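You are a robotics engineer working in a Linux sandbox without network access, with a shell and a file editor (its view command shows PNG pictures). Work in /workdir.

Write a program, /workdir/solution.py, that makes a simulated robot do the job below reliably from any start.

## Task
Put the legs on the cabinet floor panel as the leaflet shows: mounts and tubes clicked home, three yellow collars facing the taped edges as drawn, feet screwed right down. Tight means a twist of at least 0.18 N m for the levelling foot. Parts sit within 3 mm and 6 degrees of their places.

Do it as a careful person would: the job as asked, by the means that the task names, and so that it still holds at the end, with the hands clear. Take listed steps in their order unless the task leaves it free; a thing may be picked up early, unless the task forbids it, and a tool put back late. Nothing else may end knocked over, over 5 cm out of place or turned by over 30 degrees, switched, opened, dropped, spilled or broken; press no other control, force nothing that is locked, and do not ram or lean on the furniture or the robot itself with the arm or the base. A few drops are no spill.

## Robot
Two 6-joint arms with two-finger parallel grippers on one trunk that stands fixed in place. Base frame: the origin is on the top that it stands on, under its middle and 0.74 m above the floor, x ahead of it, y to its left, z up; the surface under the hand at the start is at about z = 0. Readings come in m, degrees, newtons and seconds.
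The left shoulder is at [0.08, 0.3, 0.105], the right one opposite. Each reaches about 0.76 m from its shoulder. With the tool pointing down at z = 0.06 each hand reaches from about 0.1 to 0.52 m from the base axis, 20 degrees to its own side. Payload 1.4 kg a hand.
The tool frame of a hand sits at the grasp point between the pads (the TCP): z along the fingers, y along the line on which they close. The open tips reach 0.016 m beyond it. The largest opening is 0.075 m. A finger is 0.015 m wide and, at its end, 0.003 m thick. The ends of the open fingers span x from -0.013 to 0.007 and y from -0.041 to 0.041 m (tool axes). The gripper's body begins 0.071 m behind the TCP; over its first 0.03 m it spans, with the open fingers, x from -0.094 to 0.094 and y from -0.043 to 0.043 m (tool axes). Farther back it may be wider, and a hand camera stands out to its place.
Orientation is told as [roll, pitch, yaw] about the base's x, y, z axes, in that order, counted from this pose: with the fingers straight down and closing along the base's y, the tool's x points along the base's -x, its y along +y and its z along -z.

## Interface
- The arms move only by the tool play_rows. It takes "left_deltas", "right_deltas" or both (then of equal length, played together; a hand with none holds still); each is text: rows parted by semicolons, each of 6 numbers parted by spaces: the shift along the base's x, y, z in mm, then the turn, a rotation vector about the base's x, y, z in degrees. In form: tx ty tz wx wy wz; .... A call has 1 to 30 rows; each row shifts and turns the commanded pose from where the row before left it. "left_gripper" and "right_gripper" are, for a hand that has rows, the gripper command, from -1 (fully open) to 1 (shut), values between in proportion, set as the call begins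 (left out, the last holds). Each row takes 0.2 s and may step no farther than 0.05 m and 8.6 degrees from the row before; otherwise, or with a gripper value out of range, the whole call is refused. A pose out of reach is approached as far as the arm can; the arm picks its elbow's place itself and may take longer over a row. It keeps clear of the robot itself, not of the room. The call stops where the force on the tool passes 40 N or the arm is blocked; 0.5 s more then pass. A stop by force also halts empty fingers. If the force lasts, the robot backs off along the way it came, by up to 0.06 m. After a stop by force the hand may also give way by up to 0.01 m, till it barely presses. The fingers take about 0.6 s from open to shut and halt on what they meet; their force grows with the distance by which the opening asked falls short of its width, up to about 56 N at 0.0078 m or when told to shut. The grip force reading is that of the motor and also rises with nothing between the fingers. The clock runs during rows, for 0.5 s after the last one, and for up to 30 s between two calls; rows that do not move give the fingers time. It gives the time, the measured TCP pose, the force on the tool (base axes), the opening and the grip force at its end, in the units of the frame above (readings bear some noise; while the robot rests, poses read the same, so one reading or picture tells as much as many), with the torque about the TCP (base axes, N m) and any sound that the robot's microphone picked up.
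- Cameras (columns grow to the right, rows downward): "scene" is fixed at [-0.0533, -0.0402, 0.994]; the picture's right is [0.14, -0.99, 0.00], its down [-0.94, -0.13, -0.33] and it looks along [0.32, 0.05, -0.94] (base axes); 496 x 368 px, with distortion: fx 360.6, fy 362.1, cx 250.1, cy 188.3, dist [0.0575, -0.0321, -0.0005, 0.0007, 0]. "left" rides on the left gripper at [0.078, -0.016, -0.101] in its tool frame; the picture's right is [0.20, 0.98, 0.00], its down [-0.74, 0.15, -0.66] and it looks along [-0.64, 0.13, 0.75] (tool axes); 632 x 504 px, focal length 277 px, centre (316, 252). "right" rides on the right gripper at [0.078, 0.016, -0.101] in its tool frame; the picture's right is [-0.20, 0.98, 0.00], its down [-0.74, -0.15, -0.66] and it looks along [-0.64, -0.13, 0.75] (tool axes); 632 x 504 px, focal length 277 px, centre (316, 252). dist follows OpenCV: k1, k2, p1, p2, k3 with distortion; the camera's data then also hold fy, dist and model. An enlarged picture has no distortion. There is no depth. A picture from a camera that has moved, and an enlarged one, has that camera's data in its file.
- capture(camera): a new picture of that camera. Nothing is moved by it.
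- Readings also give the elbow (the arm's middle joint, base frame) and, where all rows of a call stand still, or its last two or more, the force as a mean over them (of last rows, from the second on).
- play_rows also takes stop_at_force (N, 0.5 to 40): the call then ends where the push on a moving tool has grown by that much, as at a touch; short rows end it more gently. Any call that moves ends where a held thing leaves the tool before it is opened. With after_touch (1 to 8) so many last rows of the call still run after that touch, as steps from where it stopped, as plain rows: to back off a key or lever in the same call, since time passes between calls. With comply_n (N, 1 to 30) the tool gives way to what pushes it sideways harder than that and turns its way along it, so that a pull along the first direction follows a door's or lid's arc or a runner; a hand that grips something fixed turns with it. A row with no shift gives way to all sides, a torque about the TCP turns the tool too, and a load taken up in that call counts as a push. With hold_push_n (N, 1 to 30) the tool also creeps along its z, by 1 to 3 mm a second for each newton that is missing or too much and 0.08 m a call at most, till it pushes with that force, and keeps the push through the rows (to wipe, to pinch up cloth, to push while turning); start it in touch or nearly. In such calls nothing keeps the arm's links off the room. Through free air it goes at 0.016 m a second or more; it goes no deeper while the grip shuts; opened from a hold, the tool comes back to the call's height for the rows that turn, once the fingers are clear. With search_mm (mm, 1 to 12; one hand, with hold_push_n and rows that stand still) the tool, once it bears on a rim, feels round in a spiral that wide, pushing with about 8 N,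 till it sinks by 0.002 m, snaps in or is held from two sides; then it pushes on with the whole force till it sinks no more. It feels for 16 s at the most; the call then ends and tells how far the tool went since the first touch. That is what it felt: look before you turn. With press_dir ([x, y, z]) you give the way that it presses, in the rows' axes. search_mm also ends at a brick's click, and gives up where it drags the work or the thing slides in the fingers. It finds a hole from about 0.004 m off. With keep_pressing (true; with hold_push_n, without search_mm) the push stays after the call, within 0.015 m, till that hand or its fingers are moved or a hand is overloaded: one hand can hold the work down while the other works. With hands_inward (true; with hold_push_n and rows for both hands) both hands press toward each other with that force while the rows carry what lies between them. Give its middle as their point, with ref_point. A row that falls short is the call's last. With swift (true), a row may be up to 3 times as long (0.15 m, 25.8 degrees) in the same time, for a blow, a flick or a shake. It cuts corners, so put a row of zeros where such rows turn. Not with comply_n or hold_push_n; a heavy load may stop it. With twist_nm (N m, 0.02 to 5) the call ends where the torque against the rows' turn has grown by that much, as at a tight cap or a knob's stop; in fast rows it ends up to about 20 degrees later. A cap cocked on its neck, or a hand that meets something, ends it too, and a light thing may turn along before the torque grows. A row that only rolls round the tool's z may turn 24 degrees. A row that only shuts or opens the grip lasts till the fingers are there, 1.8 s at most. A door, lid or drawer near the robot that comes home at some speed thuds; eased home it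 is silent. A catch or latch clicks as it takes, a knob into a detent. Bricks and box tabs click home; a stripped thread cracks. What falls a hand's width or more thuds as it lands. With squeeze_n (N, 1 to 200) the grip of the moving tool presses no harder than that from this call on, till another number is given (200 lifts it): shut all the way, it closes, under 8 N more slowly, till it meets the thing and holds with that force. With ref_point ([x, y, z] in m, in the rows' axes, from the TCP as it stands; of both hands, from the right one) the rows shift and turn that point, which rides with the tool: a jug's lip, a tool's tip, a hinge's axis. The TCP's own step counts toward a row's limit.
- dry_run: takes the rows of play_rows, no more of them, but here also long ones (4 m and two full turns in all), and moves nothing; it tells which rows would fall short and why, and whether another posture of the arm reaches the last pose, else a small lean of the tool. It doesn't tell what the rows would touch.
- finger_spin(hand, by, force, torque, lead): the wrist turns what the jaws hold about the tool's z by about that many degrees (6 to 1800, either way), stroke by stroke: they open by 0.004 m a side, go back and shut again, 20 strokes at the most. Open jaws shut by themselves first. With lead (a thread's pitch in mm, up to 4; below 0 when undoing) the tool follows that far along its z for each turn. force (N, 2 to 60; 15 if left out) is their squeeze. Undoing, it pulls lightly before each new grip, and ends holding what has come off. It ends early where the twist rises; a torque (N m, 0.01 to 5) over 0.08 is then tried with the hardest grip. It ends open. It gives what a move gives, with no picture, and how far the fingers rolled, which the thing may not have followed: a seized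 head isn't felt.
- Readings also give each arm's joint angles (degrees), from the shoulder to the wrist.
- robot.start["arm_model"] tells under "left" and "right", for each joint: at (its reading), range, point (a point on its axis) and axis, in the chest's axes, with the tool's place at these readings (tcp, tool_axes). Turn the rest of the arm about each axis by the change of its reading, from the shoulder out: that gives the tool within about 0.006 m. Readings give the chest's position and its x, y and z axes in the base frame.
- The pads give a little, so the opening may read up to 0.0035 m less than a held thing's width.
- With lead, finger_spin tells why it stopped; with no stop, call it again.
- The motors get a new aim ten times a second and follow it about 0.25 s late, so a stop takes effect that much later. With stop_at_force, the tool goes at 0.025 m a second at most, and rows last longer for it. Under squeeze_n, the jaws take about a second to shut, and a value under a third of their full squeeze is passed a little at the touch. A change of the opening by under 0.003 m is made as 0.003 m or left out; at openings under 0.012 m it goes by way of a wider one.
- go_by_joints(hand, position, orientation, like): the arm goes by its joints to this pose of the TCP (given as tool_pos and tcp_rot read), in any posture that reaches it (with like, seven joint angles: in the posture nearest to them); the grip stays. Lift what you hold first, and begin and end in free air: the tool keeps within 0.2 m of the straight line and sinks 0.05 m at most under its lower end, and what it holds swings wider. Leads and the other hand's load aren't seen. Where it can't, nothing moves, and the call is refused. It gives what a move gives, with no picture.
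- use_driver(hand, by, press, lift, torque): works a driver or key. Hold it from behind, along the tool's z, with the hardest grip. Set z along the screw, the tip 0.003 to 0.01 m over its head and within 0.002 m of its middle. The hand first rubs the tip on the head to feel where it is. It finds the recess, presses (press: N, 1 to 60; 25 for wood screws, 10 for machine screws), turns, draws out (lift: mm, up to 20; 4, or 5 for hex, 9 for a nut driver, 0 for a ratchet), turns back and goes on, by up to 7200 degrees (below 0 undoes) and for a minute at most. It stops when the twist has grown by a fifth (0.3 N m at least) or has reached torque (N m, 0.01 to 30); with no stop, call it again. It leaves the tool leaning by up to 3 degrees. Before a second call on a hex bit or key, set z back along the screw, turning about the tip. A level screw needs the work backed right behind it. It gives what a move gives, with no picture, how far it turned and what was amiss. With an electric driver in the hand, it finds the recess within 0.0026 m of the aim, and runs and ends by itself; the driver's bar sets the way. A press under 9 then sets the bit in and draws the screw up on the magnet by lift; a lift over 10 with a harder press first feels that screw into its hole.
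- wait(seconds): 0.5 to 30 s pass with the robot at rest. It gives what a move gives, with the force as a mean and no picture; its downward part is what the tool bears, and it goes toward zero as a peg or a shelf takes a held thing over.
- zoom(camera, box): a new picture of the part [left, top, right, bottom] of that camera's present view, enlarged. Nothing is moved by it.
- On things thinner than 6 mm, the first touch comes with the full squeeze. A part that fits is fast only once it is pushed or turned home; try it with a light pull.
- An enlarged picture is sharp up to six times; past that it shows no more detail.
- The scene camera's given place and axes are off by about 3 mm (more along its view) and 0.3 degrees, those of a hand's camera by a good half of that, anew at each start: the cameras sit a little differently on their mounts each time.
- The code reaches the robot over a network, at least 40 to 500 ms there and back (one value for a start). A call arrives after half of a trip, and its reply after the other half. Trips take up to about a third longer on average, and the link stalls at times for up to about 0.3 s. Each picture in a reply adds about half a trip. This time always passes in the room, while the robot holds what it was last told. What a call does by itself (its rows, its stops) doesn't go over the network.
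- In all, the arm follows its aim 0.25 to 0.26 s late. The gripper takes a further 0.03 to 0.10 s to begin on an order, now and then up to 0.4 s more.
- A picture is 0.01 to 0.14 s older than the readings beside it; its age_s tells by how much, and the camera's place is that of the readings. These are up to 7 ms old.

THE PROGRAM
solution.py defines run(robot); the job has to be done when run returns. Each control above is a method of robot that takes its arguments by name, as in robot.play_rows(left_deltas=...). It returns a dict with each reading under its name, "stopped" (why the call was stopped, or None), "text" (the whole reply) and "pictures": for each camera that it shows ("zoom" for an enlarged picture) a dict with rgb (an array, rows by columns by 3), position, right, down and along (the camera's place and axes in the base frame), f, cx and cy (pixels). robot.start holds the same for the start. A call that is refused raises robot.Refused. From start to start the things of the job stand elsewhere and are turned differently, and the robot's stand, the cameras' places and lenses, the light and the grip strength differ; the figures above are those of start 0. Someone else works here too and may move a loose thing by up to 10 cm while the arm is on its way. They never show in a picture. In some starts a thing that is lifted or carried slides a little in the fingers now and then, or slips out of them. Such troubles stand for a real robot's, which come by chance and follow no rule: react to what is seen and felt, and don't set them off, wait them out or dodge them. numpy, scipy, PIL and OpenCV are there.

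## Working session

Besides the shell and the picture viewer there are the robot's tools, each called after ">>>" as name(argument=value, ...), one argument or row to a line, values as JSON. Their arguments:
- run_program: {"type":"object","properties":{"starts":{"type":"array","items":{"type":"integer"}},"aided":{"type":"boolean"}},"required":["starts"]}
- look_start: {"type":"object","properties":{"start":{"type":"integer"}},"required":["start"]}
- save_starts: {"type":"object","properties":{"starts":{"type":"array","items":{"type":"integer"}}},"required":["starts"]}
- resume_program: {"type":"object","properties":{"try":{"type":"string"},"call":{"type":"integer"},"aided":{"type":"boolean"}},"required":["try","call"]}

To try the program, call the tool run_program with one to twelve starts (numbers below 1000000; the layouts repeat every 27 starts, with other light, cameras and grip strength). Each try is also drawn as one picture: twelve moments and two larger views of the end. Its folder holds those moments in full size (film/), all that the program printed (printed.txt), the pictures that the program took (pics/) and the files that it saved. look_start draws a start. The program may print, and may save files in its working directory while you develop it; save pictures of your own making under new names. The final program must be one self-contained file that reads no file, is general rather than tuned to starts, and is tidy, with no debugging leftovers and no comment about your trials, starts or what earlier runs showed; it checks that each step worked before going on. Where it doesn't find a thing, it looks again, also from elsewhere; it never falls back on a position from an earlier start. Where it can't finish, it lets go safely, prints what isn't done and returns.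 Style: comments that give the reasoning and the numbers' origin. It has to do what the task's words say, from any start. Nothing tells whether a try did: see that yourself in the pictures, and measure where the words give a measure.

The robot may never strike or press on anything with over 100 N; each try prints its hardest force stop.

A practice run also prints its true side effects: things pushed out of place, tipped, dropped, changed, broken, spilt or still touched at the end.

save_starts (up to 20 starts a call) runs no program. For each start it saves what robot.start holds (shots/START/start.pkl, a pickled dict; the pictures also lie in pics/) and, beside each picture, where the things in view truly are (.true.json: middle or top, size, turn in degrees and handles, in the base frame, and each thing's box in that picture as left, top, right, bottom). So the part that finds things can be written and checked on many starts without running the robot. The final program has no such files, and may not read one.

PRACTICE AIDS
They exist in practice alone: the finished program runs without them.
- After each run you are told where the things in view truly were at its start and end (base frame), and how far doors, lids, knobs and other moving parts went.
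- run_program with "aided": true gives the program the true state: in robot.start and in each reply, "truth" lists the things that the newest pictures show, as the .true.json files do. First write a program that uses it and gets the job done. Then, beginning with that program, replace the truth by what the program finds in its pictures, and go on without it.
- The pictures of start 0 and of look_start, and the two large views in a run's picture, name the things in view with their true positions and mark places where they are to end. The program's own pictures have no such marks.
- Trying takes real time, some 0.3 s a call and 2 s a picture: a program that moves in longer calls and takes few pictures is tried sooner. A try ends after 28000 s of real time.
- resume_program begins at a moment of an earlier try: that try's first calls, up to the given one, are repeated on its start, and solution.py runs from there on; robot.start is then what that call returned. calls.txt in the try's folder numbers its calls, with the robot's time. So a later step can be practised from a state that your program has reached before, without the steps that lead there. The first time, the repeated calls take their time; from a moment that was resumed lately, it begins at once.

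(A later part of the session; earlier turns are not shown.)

```bash
cd /workdir; cat dev/i_job.py
```

```text
TALLEST = 0.11    # a tube, with a little to spare
# Looks at the panel's holes: m back and aside from its middle, height, turn and lean. They
# spread as widely as the work on the panel does, so that the fitted errors hold there.
CALIBRATION_LOOKS = [(0.06, 0, 0.2, 0, 16), (0.08, 0.06, 0.17, -35, 10), (0.02, 0.09, 0.19, -55, 25), (0, 0, 0.22, 0, 25),
                     (0.03, -0.09, 0.19, 55, 25), (0.08, -0.06, 0.17, 35, 10), (0.12, 0, 0.15, 0, 0), (0.05, 0, 0.15, 0, 30)]
# Looks round the table: the TCP's azimuth (outward) and distance from the arm's stand, and the
# tool's turn. The second set is for when something is still missing.
SURVEY_LOOKS = [[(-60, 0.28, 0), (-30, 0.25, 75), (-10, 0.24, 0)],
                [(-45, 0.24, -70), (-35, 0.4, 0), (-5, 0.38, 0), (5, 0.25, 95), (5, 0.25, -90)]]
# Aims (mm, along and across the camera's view) for a part that is to drop in. The view is
# least sure along itself, and the chamfers take up a good millimetre.
AIMS = [(0, 0), (1.5, 0), (-1.5, 0), (0, 0), (0, 1.5), (0, -1.5), (3, 0), (-3, 0), (0, 0), (2, 2), (-2, -2), (2, -2), (-2, 2)]
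PITCH, THREAD = 0.003, 0.009    # the foot's thread is right-handed and three turns long
# 3 N sideways at a leg's top lever its mount out of the catch; under this push (N) it takes over 8.
STEADYING = 14
SWINGS = (20, 30, 40, 50, 60, 70)    # degrees to either side that a stroke on a foot may take


class Job:
    def __init__(self, robot):
        self.link = Link(robot)
        self.arms = [Arm(self.link, side, robot.start) for side in ("left", "right")]
        self.whole_scene, self.scene_fix = View(robot.start["pictures"]["scene"]), Pose()
        self.bench = Bench(flat_pose(0.32, 0.09, PANEL_TOP))
        self.bench.clutter += TALLEST
        self.failed_grasps = []
        self.tight = set()

    # Getting about

    def travel(self, arm, goal, gap=None):
        """Go up, across and down to a pose; the fingers take the gap on the way across."""
        points, lowest = hand_points(arm, max(arm.gap, gap or 0)), 0.17    # an empty hand passes over everything
        if arm.part:
            points, lowest = np.vstack([points, arm.hold(np.vstack(SHAPES[arm.part.kind])[::3])]), min(arm.pose.p[2], goal.p[2])
        route = self.bench.route(arm, goal, points, self.bench.posts(arm.part), lowest)
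        if route is None:
            raise Trouble("there is no clear way")
        rise, across, fall = route
        arm.follow(rise)
        arm.follow(across, gap)
        if fall:
            arm.settle(arm.kin.true_pose(across[-1]), 0.004)
            arm.follow(fall)

    def park(self, arm):
        """Up and to its own side, but not beyond the mat, where other things stand."""
        pose = tool_pose((0.27, 0.33 * arm.outward, 0.23), 8 * arm.outward, 22)
        if norm(arm.pose.p - pose.p) > 0.04:
            self.travel(arm, pose)

    def take_turn(self, arm):
        for other in self.arms:
            if other is not arm:
                self.park(other)

    # Looking

    def scene(self, points):
        view = View(self.link.enlarged("scene", self.whole_scene, points, 0.17), lambda pose: self.scene_fix * pose)
        view.hidden = cover(view, [solid for arm in self.arms for solid in arm.links()], 3)
        return view

    def look(self, arm, points=None):
        view = arm.look(points)
        view.hidden |= cover(view, [solid for other in self.arms if other is not arm for solid in other.links()], 3)
        return view

    def find_panel(self):
        """The panel as the scene camera first shows it fixes the frame that all else is measured in."""
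        for reach in (0.21, 0.3, 0.4):
            guess = self.bench.panel
            panel = panel_in(self.scene(guess(reach / 0.133 * PANEL_SHAPE)), guess)
            if panel is not None:
                view = self.scene(panel(PANEL_SHAPE))
                panel = vote_for_panel(view, panel, 0.02, np.arange(-3, 3.1, 0.5))
                match = panel and match_holes(view, panel, 0.02)
                if match:
                    self.bench.panel, self.scene_fix = panel, match[0] * view.given.inv()
                    return
        raise Trouble("the panel isn't to be seen")

    def find_panel_again(self):
        """Look for the panel, with all that is fitted to it, up to 0.12 m from where it was."""
        panel, pieces = self.bench.panel, self.bench.pieces()
        view = self.scene(panel(2 * PANEL_SHAPE))
        steps = np.arange(-0.12, 0.121, 0.006)
        twists = np.array([[x, y, 0, 0, 0, turn] for x in steps for y in steps for turn in np.radians(range(-30, 31, 3))])
        outlines = visible_outlines(view, pieces, panel, np.zeros_like(view.hidden))
        score = np.concatenate([sweep_outline(outlines, panel, some, 0.005) for some in np.array_split(twists, 20)])
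        for start in (panel, panel.nudged(twists[score.argmax()])):
            freedom = freedom_about(start, start, (2, 2, 0.01), (0.01, 0.01, 1))
            pose, share, _ = fit_outline([view], pieces, start, freedom, (), (0, 1, 5), 0.0006)
            log('   panel again', pose.p * 1000, round(pose.yaw, 1), round(share, 2))
            if share > 0.55:
                self.bench.panel = flat_pose(*pose.p[:2], PANEL_TOP, pose.yaw)
                return

    def calibrate(self, arm):
        """Learn an arm's errors from pictures of the panel's holes; returns those pictures."""
        panel, taken, shots = self.bench.panel, [], []
        azimuth = arm.azimuth(panel.p)
        farther = 0.6 * max(norm((panel.p - arm.kin.base)[:2]) - 0.42, 0)

        def add_shot(view, q, direction, reach):
            view.pose = arm.kin.correction(q, direction) * view.given * arm.kin.camera_seat()
            match = match_holes(view, panel, reach)
            if match:
                shots.append((q, direction, view.given, *match))

        for back, aside, height, turn, lean in CALIBRATION_LOOKS:
            point = panel.p + about_z(azimuth) @ [-back - farther, aside, height - PANEL_TOP]
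            arm.follow(arm.between(arm.posture(), arm.within_reach(tool_pose(point, azimuth + turn, lean))))
            taken.append((self.look(arm), arm.q, arm.direction))
            add_shot(*taken[-1], 0.06)
            if len(shots) == 1:
                arm.kin.calibrate(shots)
                arm.note(arm.reply)
        # With the errors roughly known, the holes are found in the pictures that failed at first.
        for _ in range(2):
            if shots:
                misfits = arm.kin.calibrate(shots)
            shots.clear()
            for shot in taken:
                add_shot(*shot, 0.03)
        if len(shots) < 4:
            raise Trouble(f"the {arm.side} camera doesn't make out the holes")
        arm.note(arm.reply)
        log('cal', arm.side, misfits, arm.kin.errors[22:25] * 1000)
        save('shots' + arm.side, None, shots=[(q, d, g.p, g.R, s.p, s.R, w) for q, d, g, s, w in shots])
        return [view for view, _, _ in taken]

    def survey(self, views=()):
        """Find the loose parts and map what else is on the table."""
        bench, views = self.bench, list(views)
        wanted = [kind for kind in HANDLING for _ in bench.open_legs(kind)]
        halves = {arm: bench.panel(prism(rectangle(-260, 280, -40 * arm.outward, 420 * arm.outward), 0, 50)) for arm in self.arms}
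        for looks in SURVEY_LOOKS:
            for arm in self.arms:
                self.take_turn(arm)
                views.append(self.scene(halves[arm]))
                for azimuth, distance, turn in looks:
                    point = arm.kin.base * [1, 1, 0] + about_z(azimuth * arm.outward) @ [distance, 0, 0.19]
                    self.travel(arm, tool_pose(point, (azimuth + turn) * arm.outward, 0), FULL_GAP)
                    views.append(self.look(arm))
                    if (azimuth, distance, turn) == looks[0]:    # the arm now hides other things
                        views.append(self.scene(halves[arm]))
            fitted = solids_of(bench.fitted_parts())
            bench.loose = find_parts(views, wanted, bench.panel, fitted)
            log('survey', len(bench.loose), len(wanted), [(p.kind[0], *np.round(p.pose.p * 1000).astype(int).tolist()) for p in bench.loose])
            if len(bench.loose) == len(wanted):
                break
        save_all('survey', views)
        bench.clutter = clutter_heights(views, solids_of(bench.loose) + [bench.panel(PANEL_SHAPE)])

    def sight_panel(self, arm, leg):
        """The panel's pose as this hand sees it near a leg, and the picture.

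        What is left of the arm's errors goes into this pose, and so cancels in the next short move."""
        bench, view = self.bench, self.look(arm)
        others = solids_of(bench.loose)
        for spread in (2.0, 5.0):
            freedom = freedom_about(bench.panel, bench.seat("mount", leg), (spread, spread, 1), (0.15, 0.15, 0.4 * spread))
            pose, share, length = fit_outline([view], bench.pieces(), bench.panel, freedom, others, (0, 1, 5), 0.0003)
            log('   panel', round(share, 2), round(length, 2), 1000 * (pose(LEG_PLACES[leg]) - bench.panel(LEG_PLACES[leg])), round(pose.yaw - bench.panel.yaw, 2))
            save('panel', view, fits=[(solids, pose) for _, solids in bench.pieces()])
            if share > 0.5 and length > 0.15:
                bench.panel = flat_pose(*pose.p[:2], PANEL_TOP, pose.yaw)
                return pose, view
        raise Trouble("the panel isn't where it was")

    def sight_held(self, arm):
        """Measure how the part lies in the fingers; it may have slid."""
        part = arm.part
        view = self.look(arm, np.vstack(part.solids()))
        # Against a background of its own colour a part has no edge.
        alike = solids_of(other for other in self.bench.fitted_parts() + self.bench.loose
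                          if other is not part and COLOURS[other.kind] == COLOURS[part.kind])
        fits = []
        for spread in (1.5, 4.5):
            freedom = freedom_about(part.pose, arm.pose, (spread, 1.2, spread), (0.7, 1.7 * spread, 0))
            freedom[5] = np.r_[0, 0, 0, part.pose.R[:, 2] * np.radians(3)]
            fits.append(fit_outline([view], part.pieces(), part.pose, freedom, alike, (0, 1, 2, 4)))
            if fits[-1][1] > 0.75:
                break
        pose, share, length = max(fits, key=lambda fit: fit[1])
        log('   held', round(share, 2), round(length, 2), 1000 * (pose.p - part.pose.p) @ arm.pose.R, np.degrees(part.pose.twist_to(pose)[3:]) @ arm.pose.R, 'y', round(1000 * (arm.pose.inv() * pose)([0, 0, HANDLING[part.kind].grasp])[1], 2))
        save('held', view, fits=[(SHAPES[part.kind], pose)])
        if share < 0.4:
            raise Trouble(f"the {part.kind} can't be made out in the fingers")
        if share > 0.8:    # the part's axis marks the middle between the pads
            beside = (arm.pose.inv() * pose)([0, 0, HANDLING[part.kind].grasp])[1]
            arm.kin.jaws = arm.kin.jaws.shifted([0, 0.5 * np.clip(beside, -0.003, 0.003), 0])
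            arm.note(arm.reply)
        part.pose, arm.hold = pose, arm.pose.inv() * pose

    def sight_loose(self, arm, part):
        """Measure a part from close by, and see that the others are still in their places."""
        bench, view = self.bench, self.look(arm)
        everything = bench.loose + bench.fitted_parts()
        others = solids_of(other for other in everything if other is not part)
        freedom = freedom_about(part.pose, part.pose, (3.5, 3.5, 1.5), (0.3, 0.3, 5))
        pose, share, length = fit_outline([view], part.pieces(), part.pose, freedom, others, (0, 1, 5), 0.0002)
        log('   loose', round(share, 2), round(length, 2), 1000 * (pose.p - part.pose.p), round(pose.yaw - part.pose.yaw, 1))
        save('loose', view, fits=[(SHAPES[part.kind], pose)])
        if share < 0.45 or length < 0.05 or is_gone(view, Part(part.kind, pose), others):
            raise Trouble(f"a {part.kind} isn't where it was")
        part.pose = pose
        for picture in (view, self.scene(np.array([other.pose.p for other in everything] + list(bench.panel(PANEL_SHAPE))))):
            for other in bench.loose:
                if other is not part and is_gone(picture, other, solids_of(rest for rest in everything if rest is not other)):
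                    save('gone', picture, fits=[(SHAPES[other.kind], other.pose)])
                    raise Trouble(f"a {other.kind} isn't where it was")

    # Handling

    def pick(self, arm, part, grasp):
        handling = HANDLING[part.kind]
        self.travel(arm, (part.pose * grasp).raised(HOVER), handling.opening)
        for _ in range(3):
            arm.settle((part.pose * grasp).raised(HOVER), 0.003)
            before = part.pose
            self.sight_loose(arm, part)
            if norm(part.pose.p - before.p) < 0.006:
                break
        target = part.pose * grasp
        self.failed_grasps.append((arm, target))
        arm.settle(target.raised(HOVER - 0.008), 0.0015)
        arm.line(target, 0.008)
        arm.settle(target, 0.0012, 3)
        # The fingers centre it between them.
        hold = arm.pose.inv() * part.pose
        arm.grip(0)
        log('   grip', arm.gap, arm.force, 1000 * arm.pose.twist_to(target)[:3])
        if abs(arm.gap - handling.width) > 0.004:
            raise Trouble(f"the fingers missed a {part.kind}")
        self.failed_grasps.pop()
        arm.part, arm.hold = part, hold.shifted([0, -hold(grasp.p)[1], 0])

    def let_go(self, arm):
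        opening, arm.part = HANDLING[arm.part.kind].opening, None
        arm.grip(opening)

    def set_down(self, arm, pose):
        """Stand the held part on the table or the panel."""
        part = arm.part
        self.travel(arm, (pose * arm.hold.inv()).raised(0.025))
        self.sight_held(arm)
        arm.settle((pose * arm.hold.inv()).raised(0.004), 0.0015)
        arm.sink(0.008)
        self.let_go(arm)
        part.pose = flat_pose(*part.pose.p[:2], pose.p[2], part.pose.yaw)

    def insert(self, arm, leg, goal):
        """Lower the held part into its place until it bears; returns how high (m) it stands above home."""
        part, place = arm.part, self.bench.panel.inv() * goal
        entry = HANDLING[part.kind].entry
        self.travel(arm, (goal * arm.hold.inv()).raised(entry + 0.02))
        for attempt, aim in enumerate(AIMS):
            if aim == (0, 0):
                arm.settle((goal * arm.hold.inv()).raised(entry + 0.012), 0.002)
                self.sight_held(arm)
                goal = self.sight_panel(arm, leg)[0] * place
            aside = about_z(heading(arm.pose.R[:, 1]) - 90) @ np.r_[aim, 0] / 1000
            arm.settle((goal * arm.hold.inv()).shifted(aside).raised(entry + 0.003), 0.0008, 5)
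            log('   aim', aim, 1000 * (part.pose.p - goal.p))
            # A thread would jerk a held foot sideways as it takes, so a foot is let go 0.007 m above it.
            lowest = arm.pose.p[2] - (part.pose.p[2] - goal.p[2]) + THREAD + 0.008
            sunk = arm.sink(entry + 0.003, lowest if part.kind == "foot" else 0.0)
            height = part.pose.p[2] - goal.p[2]
            log('   sunk', round(1000 * sunk), 1000 * (part.pose.p - goal.p), arm.force)
            if height < entry - max(0.0045, 0.25 * entry):
                return height
            arm.shift(sunk)
        raise Trouble(f"a {part.kind} doesn't go in")

    def fit(self, arm, leg, goal):
        """Bring the held part home; a foot is only set on its thread."""
        part, bench = arm.part, self.bench
        place = bench.panel.inv() * goal
        height = self.insert(arm, leg, goal)
        if part.kind in ("mount", "tube"):
            clicks = self.link.clicks + 1 + max(self.clicks_due() - self.link.clicks, 0)
            arm.press(part.pose.p, lambda: self.link.clicks >= clicks)
        elif part.kind == "collar" and height > 0.002:
            arm.press(part.pose.p, lambda: arm.force[2] > 8)
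        log('   home', round(1000 * (part.pose.p - goal.p)[2], 1), arm.force, self.link.clicks)
        self.let_go(arm)
        bench.loose.remove(part)
        bench.fitted[leg][part.kind] = place.raised(THREAD if part.kind == "foot" else 0)

    def clicks_due(self):
        return sum(kind in parts for parts in self.bench.fitted for kind in ("mount", "tube"))

    def stance_at(self, kind, leg, swings=(0,)):
        """The best arm and grasp for a fitted part, and which of the swings (degrees both ways) it allows."""
        seat = self.bench.seat(kind, leg)
        costs = self.bench.stances(self.arms, kind, seat, 0.025, self.bench.posts(but_leg=leg),
                                   range(0, 360, 10) if len(swings) > 1 else HANDLING[kind].turns)
        costs += np.array([0.3 * (norm(arm.pose.p - seat.p) > 0.2) for arm in self.arms])[:, None, None]
        # A short swing means many grips, and each is a chance to nudge the leg.
        costs = np.array([np.max([np.roll(costs, turn // 10, axis=2) for turn in range(-swing, swing + 1, 10)], axis=0)
                          + 150 / max(swing, 10) for swing in swings])
        if np.isinf(costs.min()):
            raise Trouble(f"a {kind} is out of reach")
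        s, a, b, k = np.unravel_index(costs.argmin(), costs.shape)
        log('   stance', self.arms[a].side, LEANS[b], 10 * k, swings[s], round(costs.min(), 1))
        self.take_turn(self.arms[a])
        return self.arms[a], grasp_on(kind, 10 * k, LEANS[b]), swings[s]

    def sight_fitted(self, arm, kind, leg):
        """Measure a fitted part's height and turn on its leg; returns the panel's pose as this hand sees it."""
        panel, view = self.sight_panel(arm, leg)
        part = Part(kind, panel * self.bench.fitted[leg][kind])
        others = solids_of(Part(name, panel * pose) for other, parts in enumerate(self.bench.fitted)
                           for name, pose in parts.items() if COLOURS[name] == COLOURS[kind] and (name, other) != (kind, leg))
        freedom = freedom_about(part.pose, part.pose, (0.4, 0.4, 4), (0.3, 0.3, 7))
        pose, share, length = fit_outline([view], part.pieces(), part.pose, freedom, others, (2, 5), 0.0002)
        log('   fitted', kind, round(share, 2), round(length, 2), 1000 * ((panel.inv() * pose).p - (self.bench.panel.inv() * self.bench.seat(kind, leg)).p), round((panel.inv() * pose).yaw, 1))
        save('fitted', view, fits=[(SHAPES[kind], pose)])
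        if share > 0.35:
            self.bench.fitted[leg][kind] = panel.inv() * pose
        return panel

    def reach_round(self, kind, leg, swings=(0,)):
        """Bring open fingers down round a fitted part; returns the arm, the grasp, the swing and the panel as seen."""
        arm, grasp, swing = self.stance_at(kind, leg, swings)
        if kind == "tube":    # above a collar
            grasp = grasp.raised(0.01)
        place = self.bench.panel.inv() * self.bench.seat(kind, leg).raised(THREAD * (kind == "foot")) * grasp
        self.travel(arm, (self.bench.panel * place).raised(0.028), HANDLING[kind].opening)
        panel = self.sight_fitted(arm, kind, leg)
        place = place.raised(self.bench.height(kind, leg) - THREAD * (kind == "foot"))
        arm.settle((panel * place).raised(0.024), 0.0015)
        arm.line(panel * place, 0.008)
        return arm, grasp, swing, panel

    def take_hold(self, arm, kind, pose, squeeze=200):
        """Shut the fingers on a fitted part without pushing it sideways."""
        for _ in range(6):
            miss = arm.pose.twist_to(pose)
            if abs(miss[:3] @ pose.R[:, 1]) < 0.0005 and arm.miss(pose) < 0.0025:
                break
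            arm.settle(pose, 0.0005, 1)
        before = arm.pose
        arm.grip(0, squeeze)
        log('   hold', _, 1000 * (before.p - pose.p) @ pose.R, 1000 * (arm.pose.p - before.p) @ pose.R, arm.gap, arm.force)
        if abs(arm.gap - HANDLING[kind].width) > 0.004:
            raise Trouble(f"the fingers missed a fitted {kind}")

    def stroke(self, arm, leg, panel, grasp, swing, **options):
        """Grip a foot at swing degrees and turn it clockwise to minus that; False if twist_nm ended it."""
        bench = self.bench
        seat = panel * bench.panel.inv() * bench.seat("foot", leg)
        start = seat * flat_pose(0, 0, bench.height("foot", leg), swing) * grasp
        arm.orbit(seat.p, wrap(start.yaw - arm.pose.yaw), arm.pose.p[2] - start.p[2])
        self.take_hold(arm, "foot", start, 22)
        arm.bear(seat.p, STEADYING)
        log('   bear', arm.force, 1000 * (arm.pose.p - start.p))
        yaw = arm.pose.yaw
        free = arm.orbit(seat.p, -2 * swing, PITCH * swing / 180, **options)
        turned = wrap(yaw - arm.pose.yaw - swing) + swing
        bench.fitted[leg]["foot"] = bench.fitted[leg]["foot"].raised(-PITCH * turned / 360)
        log('   stroke', round(turned), free, arm.force, arm.torque, 1000 * (arm.pose.p - seat.p), self.link.clicks)
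        return free

    def release_foot(self, arm, leg):
        """Open as the push is taken off: sooner the hand would drop, later the leg would stand unsteadied."""
        arm.bear(self.bench.seat("foot", leg).p, 0.0, HANDLING["foot"].opening)

    def screw(self, leg):
        """Screw a foot down by strokes round its axis, and tighten it."""
        arm, grasp, swing, panel = self.reach_round("foot", leg, SWINGS)
        for stroke in range(1, 900 // swing):    # five turns
            tight = not self.stroke(arm, leg, panel, grasp, swing, twist_nm=0.22) and self.tighten(arm, leg)
            self.release_foot(arm, leg)
            if self.link.clicks < self.clicks_due():
                return
            if tight or stroke % 3 == 0:
                panel = self.sight_fitted(arm, "foot", leg)
            if tight and self.bench.height("foot", leg) < 0.002:
                self.tight.add(leg)
                return
            if tight:
                break
        self.unscrew(leg)
        raise Trouble("a foot didn't go right down")

    def tighten(self, arm, leg):
        """Turn on to twice the 0.18 N m asked for, as the reading is 0.1 unsure; the panel slips from 0.6."""
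        axis = self.bench.seat("foot", leg).p
        arm.bear(axis, STEADYING)
        for _ in range(12):
            arm.orbit(axis, -2.5)
            log('      tighten', arm.torque, arm.force, round(arm.pose.yaw, 1))
            if arm.torque[2] > 0.36:
                return True
        return False

    def unscrew(self, leg):
        """Screw a foot out and stand it on the table."""
        bench = self.bench
        arm, grasp, swing, panel = self.reach_round("foot", leg, SWINGS)
        self.tight.discard(leg)
        # Half a turn more than the picture asks for makes sure that the thread is free.
        for _ in range(int((180 + 360 * max(THREAD - bench.height("foot", leg), 0) / PITCH) / (2 * swing)) + 1):
            self.release_foot(arm, leg)
            self.stroke(arm, leg, panel, grasp, -swing)
            foot = bench.fitted[leg]["foot"]
            bench.fitted[leg]["foot"] = foot.raised(min(THREAD - bench.height("foot", leg), 0))
        arm.orbit(bench.seat("foot", leg).p, swing / 4)
        arm.bear(bench.seat("foot", leg).p, 0.0)
        arm.part = Part("foot", panel * bench.fitted[leg].pop("foot"))
        arm.hold = arm.pose.inv() * arm.part.pose
        bench.loose.append(arm.part)
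        arm.shift(0.03)
        self.put_back(arm)

    def press_leg(self, leg):
        """Press a leg home again. Through a foot the catch doesn't take, so that comes off first."""
        if "foot" in self.bench.fitted[leg]:
            self.unscrew(leg)
        kind = "tube" if "tube" in self.bench.fitted[leg] else "mount"
        arm, grasp, _, panel = self.reach_round(kind, leg)
        seat = panel * self.bench.panel.inv() * self.bench.seat(kind, leg)
        self.take_hold(arm, kind, seat.raised(self.bench.height(kind, leg)) * grasp)
        arm.press(seat.p, lambda: self.link.clicks >= self.clicks_due())
        arm.grip(HANDLING[kind].opening)
        for name in self.bench.fitted[leg]:
            self.bench.fitted[leg][name] = self.bench.fitted[leg][name].raised(-self.bench.height(name, leg))

    def secure(self, first):
        """Press legs until as many catches have been heard to take as there are."""
        for leg in sorted(range(4), key=lambda leg: (leg != first, "foot" in self.bench.fitted[leg])):
            if self.link.clicks < self.clicks_due() and self.bench.fitted[leg]:
                self.press_leg(leg)
        self.link.clicks = self.clicks_due()

    # The job

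    def has_failed(self, arm, pose):
        return any(arm is tried and norm(pose.p - where.p) < 0.012 and norm(pose.twist_to(where)[3:]) < 0.25
                   for tried, where in self.failed_grasps)

    def advance(self, kind):
        """Do the next piece of work on the parts of a kind; False if there is none."""
        for leg, parts in enumerate(self.bench.fitted):
            if "foot" in parts and leg not in self.tight:
                self.screw(leg)
                self.secure(leg)
                return True
        if not self.bench.open_legs(kind):
            return False
        move = self.bench.next_move(self.arms, kind, self.has_failed)
        if move is None:
            raise Trouble(f"there is no {kind} within reach")
        log('MOVE', kind, move.leg, move.arm.side, round(move.cost, 1), 1000 * move.part.pose.p, 'lean', round(np.degrees(np.arccos(-move.grasp.R[2, 2]))), 't', move.arm.reply['time'])
        self.take_turn(move.arm)
        self.pick(move.arm, move.part, move.grasp)
        if move.leg is None:
            self.set_down(move.arm, move.goal)
        else:
            self.fit(move.arm, move.leg, move.goal)
            self.secure(move.leg)
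        return True

    def put_back(self, arm):
        """Stand the held part wherever that is easiest."""
        part, bench = arm.part, self.bench
        points, posts = hand_points(arm, HANDLING[part.kind].opening), bench.posts(part)
        poses = [flat_pose(*place, yaw) for place in bench.resting_places(part) if place[2] < 0.02 for yaw in range(0, 360, 15)]
        costs = [bench.stance_cost(arm, pose * arm.hold.inv(), 0.025, points, posts) for pose in poses]
        self.set_down(arm, poses[int(np.argmin(costs))])

    def recover(self):
        """Free the hands and look the table over again."""
        for arm in self.arms:
            arm.play([STILL] * 3)
            if arm.part and arm.gap < HANDLING[arm.part.kind].width - 0.012:
                arm.part = None
            if not arm.part and arm.pose.p[2] < 0.2:
                arm.grip(min(arm.gap + 0.012, FULL_GAP))
            self.park(arm)
        self.find_panel_again()
        for arm in self.arms:
            if arm.part:
                self.put_back(arm)
        self.survey()

    def prepare(self):
        for arm in self.arms:    # the hands start low among the parts
            arm.line(tool_pose(arm.pose.p + [-0.03, 0, 0.06], 0, 15))
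            self.park(arm)
        self.find_panel()
        views = []
        for arm in self.arms:
            self.take_turn(arm)
            views += self.calibrate(arm)
        self.survey(views)

    def work(self):
        troubles = 0
        for kind in HANDLING:
            busy, shaken = True, False
            while busy:
                checkpoint(self)
                try:
                    if shaken:
                        self.recover()
                    busy, shaken = self.advance(kind), False
                except Trouble as trouble:
                    print(f"Looking again: {trouble}.")
                    log('TROUBLE', trouble)
                    troubles, shaken = troubles + 1, True
                    if troubles > 6:
                        return
        for arm in self.arms:
            self.park(arm)


def run(robot):
    job = Job(robot)
    job.prepare()
    job.work()
```

```bash
cd /workdir; cat dev/f_arm.py
```

```text
STILL = np.zeros(6)
FULL_GAP = 0.075
# Joint stiffness (N m a radian), measured by pressing the shut fingers on the panel.
STIFFNESS = np.array([80.0, 80.0, 80.0, 10.0, 10.0, 10.0])
# The corners of the open gripper that come nearest to the arm's own stand, in the tool's frame.
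BODY_EDGE = np.array([[x, y, -0.07] for x in (-0.09, -0.06, -0.03, 0.01) for y in (-0.068, 0.068)])


class Trouble(Exception):
    """A step didn't go as planned."""


class Link:
    """Passes calls on to the robot and counts the catches that are heard to take and to let go."""

    def __init__(self, robot):
        self.robot, self.clicks = robot, 0

    def call(self, control, **arguments):
        try:
            reply = getattr(self.robot, control)(**arguments)
        except self.robot.Refused as refusal:
            raise Trouble(f"{control} was refused: {refusal}") from refusal
        heard = re.findall(r"[a-z]+", str(reply.get("heard", "")))
        self.clicks += heard.count("snap") - heard.count("pop")
        return reply

    def enlarged(self, camera, whole, points, least):
        """An enlarged picture round these points; whole is a plain view with the camera's present pose."""
        pixels = whole.project(points)
        low, high = np.clip(pixels.min(0), 0, whole.size), np.clip(pixels.max(0), 0, whole.size)
        half = whole.size / 2 * np.clip(1.1 * ((high - low) / whole.size).max(), least, 1.0)
        middle = np.clip((low + high) / 2, half, whole.size - half)
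        box = [int(round(edge)) for edge in np.r_[middle - half, middle + half]]
        return self.call("zoom", camera=camera, box=box)["pictures"]["zoom"]


class Arm:
    """One arm. Its pose is the true one as far as known: the reading with the learnt errors."""

    def __init__(self, link, side, start):
        self.link, self.side = link, side
        self.outward = 1 if side == "left" else -1
        self.kin = Kinematics(start["arm_model"][side], np.array(start["chest position"]))
        self.q = np.radians(start[side + "_joint angles"])[JOINTS]
        self.direction = np.zeros(6)      # the side of its backlash that each joint lies on
        self.part = self.hold = None      # the part in the fingers, and its pose in the tool's frame
        self.wound = 0.0                  # the force (N) with which it is commanded to bear down
        self.note(start)
        self.lens = View(start["pictures"][side])
        self.lens_place = self.read.inv() * self.lens.given

    def note(self, reply):
        self.reply = reply
        q = np.radians(reply[self.side + "_joint angles"])[JOINTS]
        self.direction = np.clip(self.direction + (q - self.q) / np.radians(0.15), -1, 1)
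        self.q = q
        turn = Rotation.from_euler("xyz", reply[self.side + "_tcp_rot"], degrees=True).as_matrix()
        self.read = Pose(reply[self.side + "_tool_pos"], turn @ TOOL_DOWN)
        self.fix = self.kin.correction(q, self.direction)
        self.pose = self.fix * self.read * self.kin.jaws
        self.force = np.array(reply[self.side + "_contact_force"])
        self.torque = np.array(reply[self.side + "_ft_torque"])
        self.gap = reply[self.side + "_finger_gap"]
        if self.part:
            self.part.pose = self.pose * self.hold

    def posture(self):
        q = self.kin.inverse(self.read)
        return self.q if q is None else q

    def play(self, twists, gap=None, **options):
        """Play twists (m, radians) as rows, cut to the allowed length; False if twist_nm ended them."""
        rows = []
        for twist in twists:
            pieces = int(max(norm(twist[:3]) / 0.045, norm(twist[3:]) / 0.14)) + 1
            rows += [" ".join(f"{value:.3f}" for value in np.r_[1000 * twist[:3], np.degrees(twist[3:])] / pieces)] * pieces
        if gap is not None:
            options[self.side + "_gripper"] = float(np.clip(1 - 2 * gap / FULL_GAP, -1, 1))
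        for first in range(0, len(rows), 30):
            self.note(self.link.call("play_rows", **{self.side + "_deltas": ";".join(rows[first:first + 30])}, **options))
            stopped = self.reply.get("stopped")
            if stopped:    # the robot then takes the measured pose as the commanded one
                self.wound = 0.0
            if stopped and "twist_nm" in options and "torque" in stopped:
                return False
            if stopped:
                raise Trouble(stopped)
        return True

    def grip(self, gap, squeeze=200):
        self.play([STILL], gap, squeeze_n=squeeze)

    def twists_through(self, postures):
        poses = [self.kin.forward(q)[0] for q in postures]
        return [a.twist_to(b) for a, b in zip(poses, poses[1:])]

    def follow(self, postures, gap=None):
        """Go through joint postures. Rows are relative, so the arm's present sag is carried along."""
        if postures:
            self.play(self.twists_through([self.posture()] + postures) + [STILL], gap)

    def line(self, pose, step=0.012):
        """Go straight to a pose that is near."""
        end = self.kin.solve(pose)
        if self.kin.margin(end) < -1:
            raise Trouble("a pose is out of reach")
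        # The reading's error changes along the way, but over a short line it changes evenly.
        whole = self.read.twist_to(self.kin.correction(end, self.direction).inv() * pose * self.kin.jaws.inv())
        count = int(max(norm(whole[:3]) / step, norm(whole[3:]) / 0.08)) + 1
        self.play([whole / count] * count + [STILL])

    def miss(self, pose):
        """How far (m) the tool is from a pose; a turn counts as at 0.1 m from the TCP."""
        twist = self.pose.twist_to(pose)
        return max(norm(twist[:3]), 0.1 * norm(twist[3:]))

    def settle(self, pose, tolerance=0.001, tries=4):
        """Friction leaves each move about 1 mm off, so correct until it happens to be close."""
        for _ in range(tries):
            if self.miss(pose) < tolerance:
                break
            self.line(pose)
            if norm(self.force) > 12:    # more than the joints' friction
                break
        if self.miss(pose) > tolerance + 0.004:
            raise Trouble(f"the {self.side} hand is held up {1000 * self.miss(pose):.0f} mm short")

    def shift(self, height):
        rows = int(abs(height) / 0.004) + 1
        self.play([np.r_[height / rows * UP, 0, 0, 0]] * rows + [STILL])

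    def sink(self, most, lowest=0.0):
        """Go down until the tool bears on something or is at the lowest height; returns the length commanded.

        The first step is the longest, since friction swallows some 5 mm of it."""
        done, step = 0.0, 0.009
        while done < most + 0.01 and self.pose.p[2] > lowest:
            before = self.pose.p[2]
            self.shift(-step)
            done += step
            if self.force[2] > 4.5 or (done > 0.01 and step > 0.004 > 0.0015 > before - self.pose.p[2] and self.force[2] > 2):
                break
            step = 0.0025 if lowest else 0.005
        return done

    def bearing(self, q, point, force):
        """What to command so that, at posture q, the tool bears straight down at a point.

        Soft joints would tip the tool and let it skid, so each joint is commanded past its
        place by just what the force will bend it back."""
        lever = point - self.kin.true_pose(q).p
        return q + force * self.kin.jacobian(q).T @ np.r_[-UP, np.cross(lever, -UP)] / STIFFNESS

    def bear(self, point, force, gap=None):
        """Change the force with which the tool bears down at a point."""
        q, forces = self.posture(), np.linspace(self.wound, force, int(abs(force - self.wound) / 7) + 3)
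        self.wound = force
        self.play(self.twists_through([self.bearing(q, point, each) for each in forces]) + [STILL], gap)

    def press(self, point, done):
        """Press at a point, ever harder, until done() or nearly at the 40 N stop."""
        while not done() and self.force[2] < 35 and self.wound < 55:
            self.bear(point, self.wound + np.clip((37 - self.force[2]) / 3, 1.5, 8))
            log('      press', round(self.wound), self.force, round(1000 * self.pose.p[2], 1), self.link.clicks)
        # It stays bearing a little: a pull would undo the catch.
        self.bear(point, np.clip(self.wound - self.force[2] + 4, 0, self.wound))
        self.wound = 0.0

    def orbit(self, point, degrees, drop=0.0, **options):
        """Turn the tool about the upright through a point, bearing down as before; False if twist_nm ended it."""
        shares = np.linspace(0, 1, int(abs(degrees) / 7) + 2)
        postures = [self.kin.solve(self.pose.turned_about(point, about_z(degrees * share)).raised(-drop * share))
                    for share in shares]
        if min(map(self.kin.margin, postures)) < -1:
            raise Trouble("a turn is out of reach")
        return self.play(self.twists_through([self.bearing(q, point, self.wound) for q in postures]) + [STILL], **options)

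    def azimuth(self, point):
        return heading(np.asarray(point) - self.kin.base)

    def own_clearance(self, q):
        """How far (m) a posture is from those at which the robot stops short of its own body.

        Dry runs show two limits: the camera near the upper arm, the gripper near the arm's stand."""
        tool, _, at = self.kin.forward(q)
        upper, lens = (at[2] - at[1]) / norm(at[2] - at[1]), tool(self.lens_place.p) - at[1]
        body = tool(BODY_EDGE) - self.kin.base
        return min(norm(lens - upper * max(lens @ upper, 0)), np.hypot(body[:, 0], body[:, 1]).min()) - 0.064

    def within_reach(self, pose, margin=4.0):
        """The posture for a pose, with as little extra lean away from the shoulder as it takes."""
        across = about_z(self.azimuth(pose.p))[:, 1]
        for extra in range(0, 61, 3):
            leaning = pose.turned_about(pose.p, rot(-across * np.radians(extra)))
            if self.kin.margin(self.kin.inverse(leaning)) > margin - 6:
                q = self.kin.solve(leaning)
                if self.kin.margin(q) > margin:
                    return q
        return None

    def between(self, start, end):
        """Postures from start to end, evenly by the joints, in steps of 5 degrees or 25 mm."""
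        distance = norm(self.kin.forward(start)[0].p - self.kin.forward(end)[0].p)
        count = int(max(np.degrees(np.abs(end - start).max()) / 5, distance / 0.025)) + 1
        return [start + (end - start) * (i + 1) / count for i in range(count)]

    def look(self, points=None):
        """A picture from the hand's camera, enlarged round the points if any are given."""
        def correct(pose):
            return self.fix * pose * self.kin.camera_seat()

        self.lens.pose = correct(self.read * self.lens_place)
        view = View(self.link.call("capture", camera=self.side)["pictures"][self.side] if points is None
                    else self.link.enlarged(self.side, self.lens, points, 0.4), correct)
        view.hidden = cover(view, self.hand(), 3)
        return view

    def hand(self):
        return [self.pose(solid) for solid in hand_solids(self.gap + 0.001)]

    def links(self):
        """Rough solids round the whole arm, which is 0.1 m thick at most, to mask it in pictures."""
        at = self.fix(self.kin.forward(self.q)[2])
        joints = [self.kin.base * [1, 1, 0], at[1], at[2], at[3], at[4], self.pose([-0.04, 0, -0.11]),
                  self.pose(self.lens_place.p)]
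        ball = lathe((30, -50), (55, -20), (55, 20), (30, 50))[::4]
        # The forearm is cranked: it begins 0.06 m beside the elbow's axis.
        balls = [joint + ball * (1.8 if i == 2 else 1.0) for i, joint in enumerate(joints)]
        return [np.vstack(pair) for pair in zip(balls, balls[1:])] + self.hand()
```

```bash
cd /workdir; cat dev/a_geom.py dev/b_kin.py dev/e_parts.py dev/x_dev.py
```

```text
import collections
import itertools
import re

import cv2
import numpy as np
from scipy.optimize import least_squares
from scipy.spatial.transform import Rotation

UP = np.array([0.0, 0.0, 1.0])
TOOL_DOWN = np.diag([-1.0, 1.0, -1.0])    # tool axes at roll = pitch = yaw = 0


def rot(vector):
    """Rotation matrix of a rotation vector (radians)."""
    return cv2.Rodrigues(np.asarray(vector, float))[0]


def rotvec(matrix):
    return Rotation.from_matrix(matrix).as_rotvec()


def about_z(degrees):
    return rot([0.0, 0.0, np.radians(degrees)])


def wrap(degrees, period=360.0):
    return (degrees + period / 2) % period - period / 2


def heading(vector):
    return np.degrees(np.arctan2(vector[1], vector[0]))


def norm(vector):
    return float(np.linalg.norm(vector))


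def angle_about(axis, a, b):
    """The turn (radians) about the axis from direction a to direction b."""
    across = [axis[1] * a[2] - axis[2] * a[1], axis[2] * a[0] - axis[0] * a[2], axis[0] * a[1] - axis[1] * a[0]]
    return np.arctan2(b @ across, a @ b - (a @ axis) * (b @ axis))


class Pose:
    """A rigid frame: origin p and axes R (as columns)."""

    def __init__(self, p=(0, 0, 0), R=None):
        self.p = np.array(p, float)
        self.R = np.eye(3) if R is None else np.array(R, float)

    def __mul__(self, other):
        return Pose(self.p + self.R @ other.p, self.R @ other.R)

    def __call__(self, points):
        return np.asarray(points, float) @ self.R.T + self.p

    def inv(self):
        return Pose(-self.R.T @ self.p, self.R.T)

    def shifted(self, shift):
        return Pose(self.p + shift, self.R)

    def raised(self, height):
        return Pose(self.p + height * UP, self.R)

    def nudged(self, twist):
        """Shifted by twist[:3] and turned about its own origin by twist[3:], both in base axes."""
        return Pose(self.p + twist[:3], rot(twist[3:]) @ self.R)

    def twist_to(self, other):
        return np.r_[other.p - self.p, rotvec(other.R @ self.R.T)]

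    def turned_about(self, point, turn):
        return Pose(point + turn @ (self.p - point), turn @ self.R)

    @property
    def yaw(self):
        return heading(self.R[:, 0])

    @property
    def tilt(self):
        return np.degrees(np.arccos(np.clip(self.R[2, 2], -1, 1)))


def flat_pose(x, y, z, yaw=0.0):
    return Pose((x, y, z), about_z(yaw))


def tool_pose(point, azimuth, lean):
    """Fingers leaning from straight down toward the azimuth; the pads stay upright."""
    return Pose(point, about_z(azimuth) @ rot([0.0, -np.radians(lean), 0.0]) @ TOOL_DOWN)


class View:
    """A picture without distortion, with the camera's corrected pose (right, down, along)."""

    def __init__(self, picture, correct=lambda pose: pose):
        self.rgb = np.ascontiguousarray(picture["rgb"])
        self.f = float(picture["f"])
        self.centre = np.array([picture["cx"], picture["cy"]], float)
        axes = np.array([picture["right"], picture["down"], picture["along"]], float).T
        self.given = Pose(picture["position"], Rotation.from_matrix(axes).as_matrix())
        self.pose = correct(self.given)
        self.size = np.array(self.rgb.shape[1::-1])
        self.shades, self.masks = {}, {}
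        self.hidden = np.zeros(self.rgb.shape[:2], np.uint8)    # 1 where the robot is in the way

    def project(self, points, pose=None):
        pose = pose or self.pose
        local = (np.asarray(points, float) - pose.p) @ pose.R
        return local[..., :2] / np.maximum(local[..., 2:], 1e-3) * self.f + self.centre

    def depth(self, points):
        return (points - self.pose.p) @ self.pose.R[:, 2]

    def scale(self, point):
        """Pixels a metre at a point; nothing of interest is nearer than the fingertips."""
        return self.f / max(self.depth(point), 0.12)

    def rays(self, pixels):
        flat = (np.asarray(pixels, float) - self.centre) / self.f
        return np.concatenate([flat, np.ones(flat.shape[:-1] + (1,))], -1) @ self.pose.R.T

    def on_plane(self, pixels, z):
        rays = self.rays(pixels)
        return self.pose.p + rays * (z - self.pose.p[2]) / np.minimum(rays[..., 2:], -1e-3)

    def inside(self, pixels, border=2):
        return np.all((pixels > border) & (pixels < self.size - 1 - border), axis=-1)


JOINTS = [0, 1, 3, 4, 5, 6]    # the third of the seven readings is a joint that this arm lacks


class Kinematics:
    """The nominal arm of robot.start["arm_model"] and its errors, learnt from pictures."""

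    # Errors: 6 joint offsets, 4 sags (rad per N m, joints 2 to 5), 6 backlashes, the arm's
    # stand (shift, tilt) and the camera's seat (shift, turn). Means and spreads are those of
    # hand-camera measurements of this arm; the seat's are the ones that the manual gives.
    ERROR_MEAN = np.r_[np.zeros(6), np.radians([0.04, 0.08, 0.24, 0.28]),
                       np.radians([-0.13, -0.01, -0.01, 0, -0.06, -0.04]),
                       0, 0, 0, 0, np.radians(-0.9), 0, np.zeros(6)]
    ERROR_SPREAD = np.r_[np.radians([1.0, 0.7, 0.7, 2.0, 2.0, 3.0]), np.radians([0.03, 0.06, 0.08, 0.2]),
                         np.radians([0.03] * 6), 0.02, 0.012, 0.005, np.radians([0.4, 0.4, 0.6]),
                         [0.0017] * 3, np.radians([0.17] * 3)]

    def __init__(self, model, chest):
        self.q0 = np.radians(model["at"])[JOINTS]
        self.limits = np.radians(model["range"])[JOINTS]
        self.points = np.array(model["point"])[JOINTS] + chest
        self.axes = np.array(model["axis"])[JOINTS]
        self.axes /= np.linalg.norm(self.axes, axis=1)[:, None]
        axes = Rotation.from_matrix(np.array(model["tool_axes"]).T).as_matrix()
        self.home = Pose(np.array(model["tcp"]) + chest, axes)
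        self.base = self.points[0]
        self.cross = self.points[5] + self.axes[5] * ((self.points[4] - self.points[5]) @ self.axes[5])
        self.errors = self.ERROR_MEAN.copy()
        self.jaws = Pose()    # the middle between the pads lies up to 2.5 mm beside the TCP that is read

    def forward(self, q):
        """The tool's pose, and each joint's axis and a point on it."""
        R, t = np.eye(3), np.zeros(3)
        axes, points = np.empty((6, 3)), np.empty((6, 3))
        for i in range(6):
            axes[i], points[i] = R @ self.axes[i], R @ self.points[i] + t
            R = R @ rot(self.axes[i] * (q[i] - self.q0[i]))
            t = points[i] - R @ self.points[i]
        return Pose(R @ self.home.p + t, R @ self.home.R), axes, points

    def inverse(self, pose):
        """Joint angles for a pose as the motors read it (elbow up), or None.

        Joints 2 to 4 are parallel, and the last two axes meet in the arm's plane."""
        (spin, pitch, _, _, swing, roll), (_, shoulder, elbow, wrist, _, _) = self.axes, self.points
        target = (pose * self.home.inv())(self.cross)
        d1 = angle_about(spin, self.cross - self.base, target - self.base)
        back = rot(-spin * d1)
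        turn = back @ pose.R @ self.home.R.T
        d234 = angle_about(pitch, roll, turn @ roll)
        tipped = rot(pitch * d234)
        d5 = angle_about(swing, roll, tipped.T @ turn @ roll)
        d6 = angle_about(roll, swing, rot(-swing * d5) @ tipped.T @ turn @ swing)
        span = self.base + back @ (target - self.base) - tipped @ (self.cross - wrist) - shoulder
        upper, fore = elbow - shoulder, wrist - elbow
        cosine = (span @ span - upper @ upper - fore @ fore) / (2 * norm(upper) * norm(fore))
        if abs(cosine) > 1:
            return None
        d3 = np.arccos(cosine) - angle_about(pitch, upper, fore)
        d2 = angle_about(pitch, upper + rot(pitch * d3) @ fore, span)
        return self.q0 + wrap(np.array([d1, d2, d3, d234 - d2 - d3, d5, d6]), 2 * np.pi)

    def jacobian(self, q):
        tool, axes, points = self.forward(q)
        return np.vstack([np.cross(axes, tool.p - points).T, axes.T])

    def margin(self, q):
        """Degrees to the nearest joint limit."""
        if q is None:
            return -np.inf
        return np.degrees(min((q - self.limits[:, 0]).min(), (self.limits[:, 1] - q).min()))

    def gravity_torques(self, q):
        """From rough link masses (kg); only the shape matters, the sag factors are fitted."""
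        tool, axes, at = self.forward(q)
        centres = np.array([(at[1] + at[2]) / 2, (at[2] + at[3]) / 2, (at[3] + at[4]) / 2, at[5],
                            tool.p - 0.11 * tool.R[:, 2]])
        weights = 9.81 * np.array([1.4, 1.0, 0.45, 0.4, 0.6])
        torques = np.zeros(6)
        for i in range(1, 6):
            moment = weights[i - 1:] @ (centres[i - 1:] - at[i])
            torques[i] = axes[i, 1] * moment[0] - axes[i, 0] * moment[1]
        return torques

    def correction(self, q, direction, errors=None, torques=None):
        """The motion that takes the tool from where it is read to where it is."""
        e = self.errors if errors is None else errors
        torques = self.gravity_torques(q) if torques is None else torques
        bend = e[:6] + e[10:16] * direction
        bend[1:5] += e[6:10] * torques[1:5]
        stand = Pose().turned_about(self.base, rot(e[19:22])).shifted(e[16:19])
        return stand * self.forward(q + bend)[0] * self.forward(q)[0].inv()

    def camera_seat(self, errors=None):
        e = self.errors if errors is None else errors
        return Pose(e[22:25], rot(e[25:28]))

    def solve(self, pose):
        """Joint readings at which the tool truly has this pose, or None."""
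        pose = pose * self.jaws.inv()
        q = self.inverse(pose)
        for _ in range(2):
            if q is not None:
                q = self.inverse(self.correction(q, 0.0).inv() * pose)
        return q

    def true_pose(self, q):
        return self.correction(q, 0.0) * self.forward(q)[0] * self.jaws

    def calibrate(self, shots):
        """Fit the errors to shots: (q, direction, given camera pose, seen pose, its weights).

        Returns each shot's misfit in standard deviations."""
        torques = [self.gravity_torques(shot[0]) for shot in shots]

        def misfit(x):
            e = self.ERROR_MEAN + x * self.ERROR_SPREAD
            seat = self.camera_seat(e)
            return np.concatenate([weights @ seen.twist_to(self.correction(q, direction, e, torque) * given * seat)
                                   for (q, direction, given, seen, weights), torque in zip(shots, torques)])

        x, trust = (self.errors - self.ERROR_MEAN) / self.ERROR_SPREAD, np.ones(6 * len(shots))
        for _ in range(3):
            misses = misfit(x)
            rows = np.array([misfit(x + 0.01 * unit) - misses for unit in np.eye(len(x))]).T / 0.01
            for _ in range(4):    # a shot that disagrees with the others loses its weight
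                step = np.linalg.solve(rows.T * trust @ rows + np.eye(len(x)), -rows.T * trust @ misses - x)
                sizes = np.sqrt(((misses + rows @ step).reshape(-1, 6) ** 2).mean(axis=1))
                trust = np.repeat(1 / (1 + (sizes / 2) ** 2), 6)
            x = x + step
        self.errors = self.ERROR_MEAN + x * self.ERROR_SPREAD
        return sizes


# Each part's origin is on its axis, in the face that it stands on; sizes in mm, measured in
# close pictures. A collar's plate looks along its -x.
def rounded_square(half, radius):
    inner = half - radius
    return np.vstack([circle(radius, inner * np.sign(np.cos(np.radians(a + 45))),
                             inner * np.sign(np.sin(np.radians(a + 45))), a, a + 90, 6) for a in (0, 90, 180, 270)])


SHAPES = {
    "mount": [np.vstack([prism(rounded_square(29, 7), 9.4, 12.5), prism(rounded_square(28.5, 7), 9, 13)]),
              lathe((22.5, 13), (22.5, 34.4), (21.9, 35))]
    + [lathe((2.8, 0), (3.8, 1.5), (3.8, 9), x=1000 * x, y=1000 * y) for x, y, _ in PEG_PLACES],
    "tube": [lathe((17, 0), (18, 1), (18, 103.4), (17.4, 104)), lathe((20.5, 57), (21, 57.5), (21, 61.5), (20.5, 62))],
    "collar": [prism(np.vstack([circle(22.3, 0, 0, a, a + 23.7, 4), circle(18.6, 0, 0, a, a + 23.7, 2)]), 0, 14.7)
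               for a in 37.8 + 23.7 * np.arange(12)]
    + [prism(rectangle(-31.1, -27.5, -20, 20), 0, 24), prism(rectangle(-27.5, -21.3, -4, 4), 0, 14.7)],
    "foot": [lathe((25.7, 27), (26.7, 28), (26.7, 38.8), (25.7, 41)), lathe((11.3, 0), (13, 2), (13, 27))],
}
HEIGHTS = {"mount": 0.035, "tube": 0.104, "collar": 0.024, "foot": 0.041}
COLOURS = {"mount": "black", "tube": "black", "collar": "yellow", "foot": "black"}
PANEL_SHAPE = prism(rectangle(-133, 133, -132, 132), -18, 0)
PANEL_FACE = np.linspace(PANEL_SHAPE[4:], np.roll(PANEL_SHAPE[4:], 1, 0), 12, endpoint=False).reshape(-1, 3)


def hand_solids(gap):
    """Fingers and body in the tool's frame, measured from the other hand's camera."""
    # Cuts through a finger at z: its span in x and its thickness (mm).
    cuts = [(16, -6, 6, 3), (-30, -42, 9, 12), (-56, -90, 10, 30), (-72, -90, 10, 30)]
    solids = [prism(rectangle(-92, 10, -43, 43), -101, -71)]
    for side in (1, -1):
        rings = [prism(rectangle(x0, x1, side * 500 * gap, side * (500 * gap + thick)), z, z)[:4] for z, x0, x1, thick in cuts]
        solids += [np.vstack(pair) for pair in zip(rings, rings[1:])]
    return solids


import pickle,time,traceback,copy
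LOG=open('log.txt','w')
np.set_printoptions(precision=2,suppress=True,linewidth=250)
def log(*a): print(*[round(float(x),4) if isinstance(x,np.floating) else x for x in a],file=LOG,flush=True)
SAVED=[]; CALLS=[0]; POINTS=[]; RESUME=None
def save(name,view,fits=(),**k):
    name=f'{CALLS[0]}{name}'
    if view is None: SAVED.append(dict(name=name,**k)); return
    SAVED.append(dict(name=name,jpg=cv2.imencode('.png',view.rgb)[1],hid=cv2.imencode('.png',view.hidden)[1],f=view.f,cx=view.centre[0],cy=view.centre[1],p=view.pose.p,R=view.pose.R,gp=view.given.p,gR=view.given.R,fits=[(s,P.p,P.R) for s,P in fits],**k))
def save_all(name,views):
    for i,v in enumerate(views): save(f'{name}{i}',v)
def plain(x):
    if isinstance(x,(Pose,Part,Bench,Kinematics,Arm,View,Job,Link)): return ('@',type(x).__name__,{k:plain(v) for k,v in vars(x).items() if k not in('robot','link','failed_grasps','reply','shades','masks')})
    if isinstance(x,list): return [plain(v) for v in x]
    if isinstance(x,dict): return {k:plain(v) for k,v in x.items()}
    return copy.copy(x)
def unplain(x):
    if isinstance(x,tuple) and len(x)==3 and isinstance(x[0],str) and x[0]=='@':
        o=object.__new__(globals()[x[1]]); vars(o).update({k:unplain(v) for k,v in x[2].items()}); return o
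    if isinstance(x,list): return [unplain(v) for v in x]
    if isinstance(x,dict): return {k:unplain(v) for k,v in x.items()}
    return x
def checkpoint(job):
    log('@',CALLS[0],'cpu',round(time.process_time()),'real',round(time.time()-T0)); s=plain(job); s[2]['whole_scene'][2]['rgb']=None
    for a in s[2]['arms']: a[2]['lens'][2]['rgb']=None; a[2]['lens'][2]['hidden']=None
    s[2]['bench'][2]['clutter']=s[2]['bench'][2]['clutter'].astype(np.float16)
    POINTS.append((CALLS[0],s,job.link.clicks)); pickle.dump(POINTS,open('points.pkl','wb'))
class Counting:
    def __init__(s,r): s.r=r; s.start=r.start; s.Refused=r.Refused
    def __getattr__(s,n):
        def f(**k):
            r=getattr(s.r,n)(**k); CALLS[0]+=1
            for key in r:
                if key=='stopped' and r[key] or not(key.startswith(('left_','right_','chest')) or key in('taken','stopped','text','time','stops so far','pictures','truth','arm_model') or 'joints allow' in key or 'times; it' in key or 'stopped in row' in key): log('   !',CALLS[0],key[:150],':',str(r[key])[:200])
            return r
        return f
T0=time.time(); plain_run=run
def run(robot):
    robot=Counting(robot)
    try:
        if RESUME is None: return plain_run(robot)
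        n,s,clicks=[p for p in pickle.load(open(f'/workdir/runs/{RESUME[0]}/points.pkl','rb')) if p[0]==RESUME[1]][-1]
        job=unplain(s); job.link=Link(robot); job.link.clicks=clicks; job.failed_grasps=[]; CALLS[0]=n
        for a in job.arms: a.link=job.link; vars(a.kin).setdefault('jaws',Pose()); a.wound=0.; a.note(robot.wait(seconds=.5))
        resumed(job)
    except Exception: log(traceback.format_exc())
    finally: pickle.dump(SAVED,open('views.pkl','wb')); log('end',CALLS[0],'cpu',round(time.process_time()),'real',round(time.time()-T0))
def resumed(job): job.work()
```

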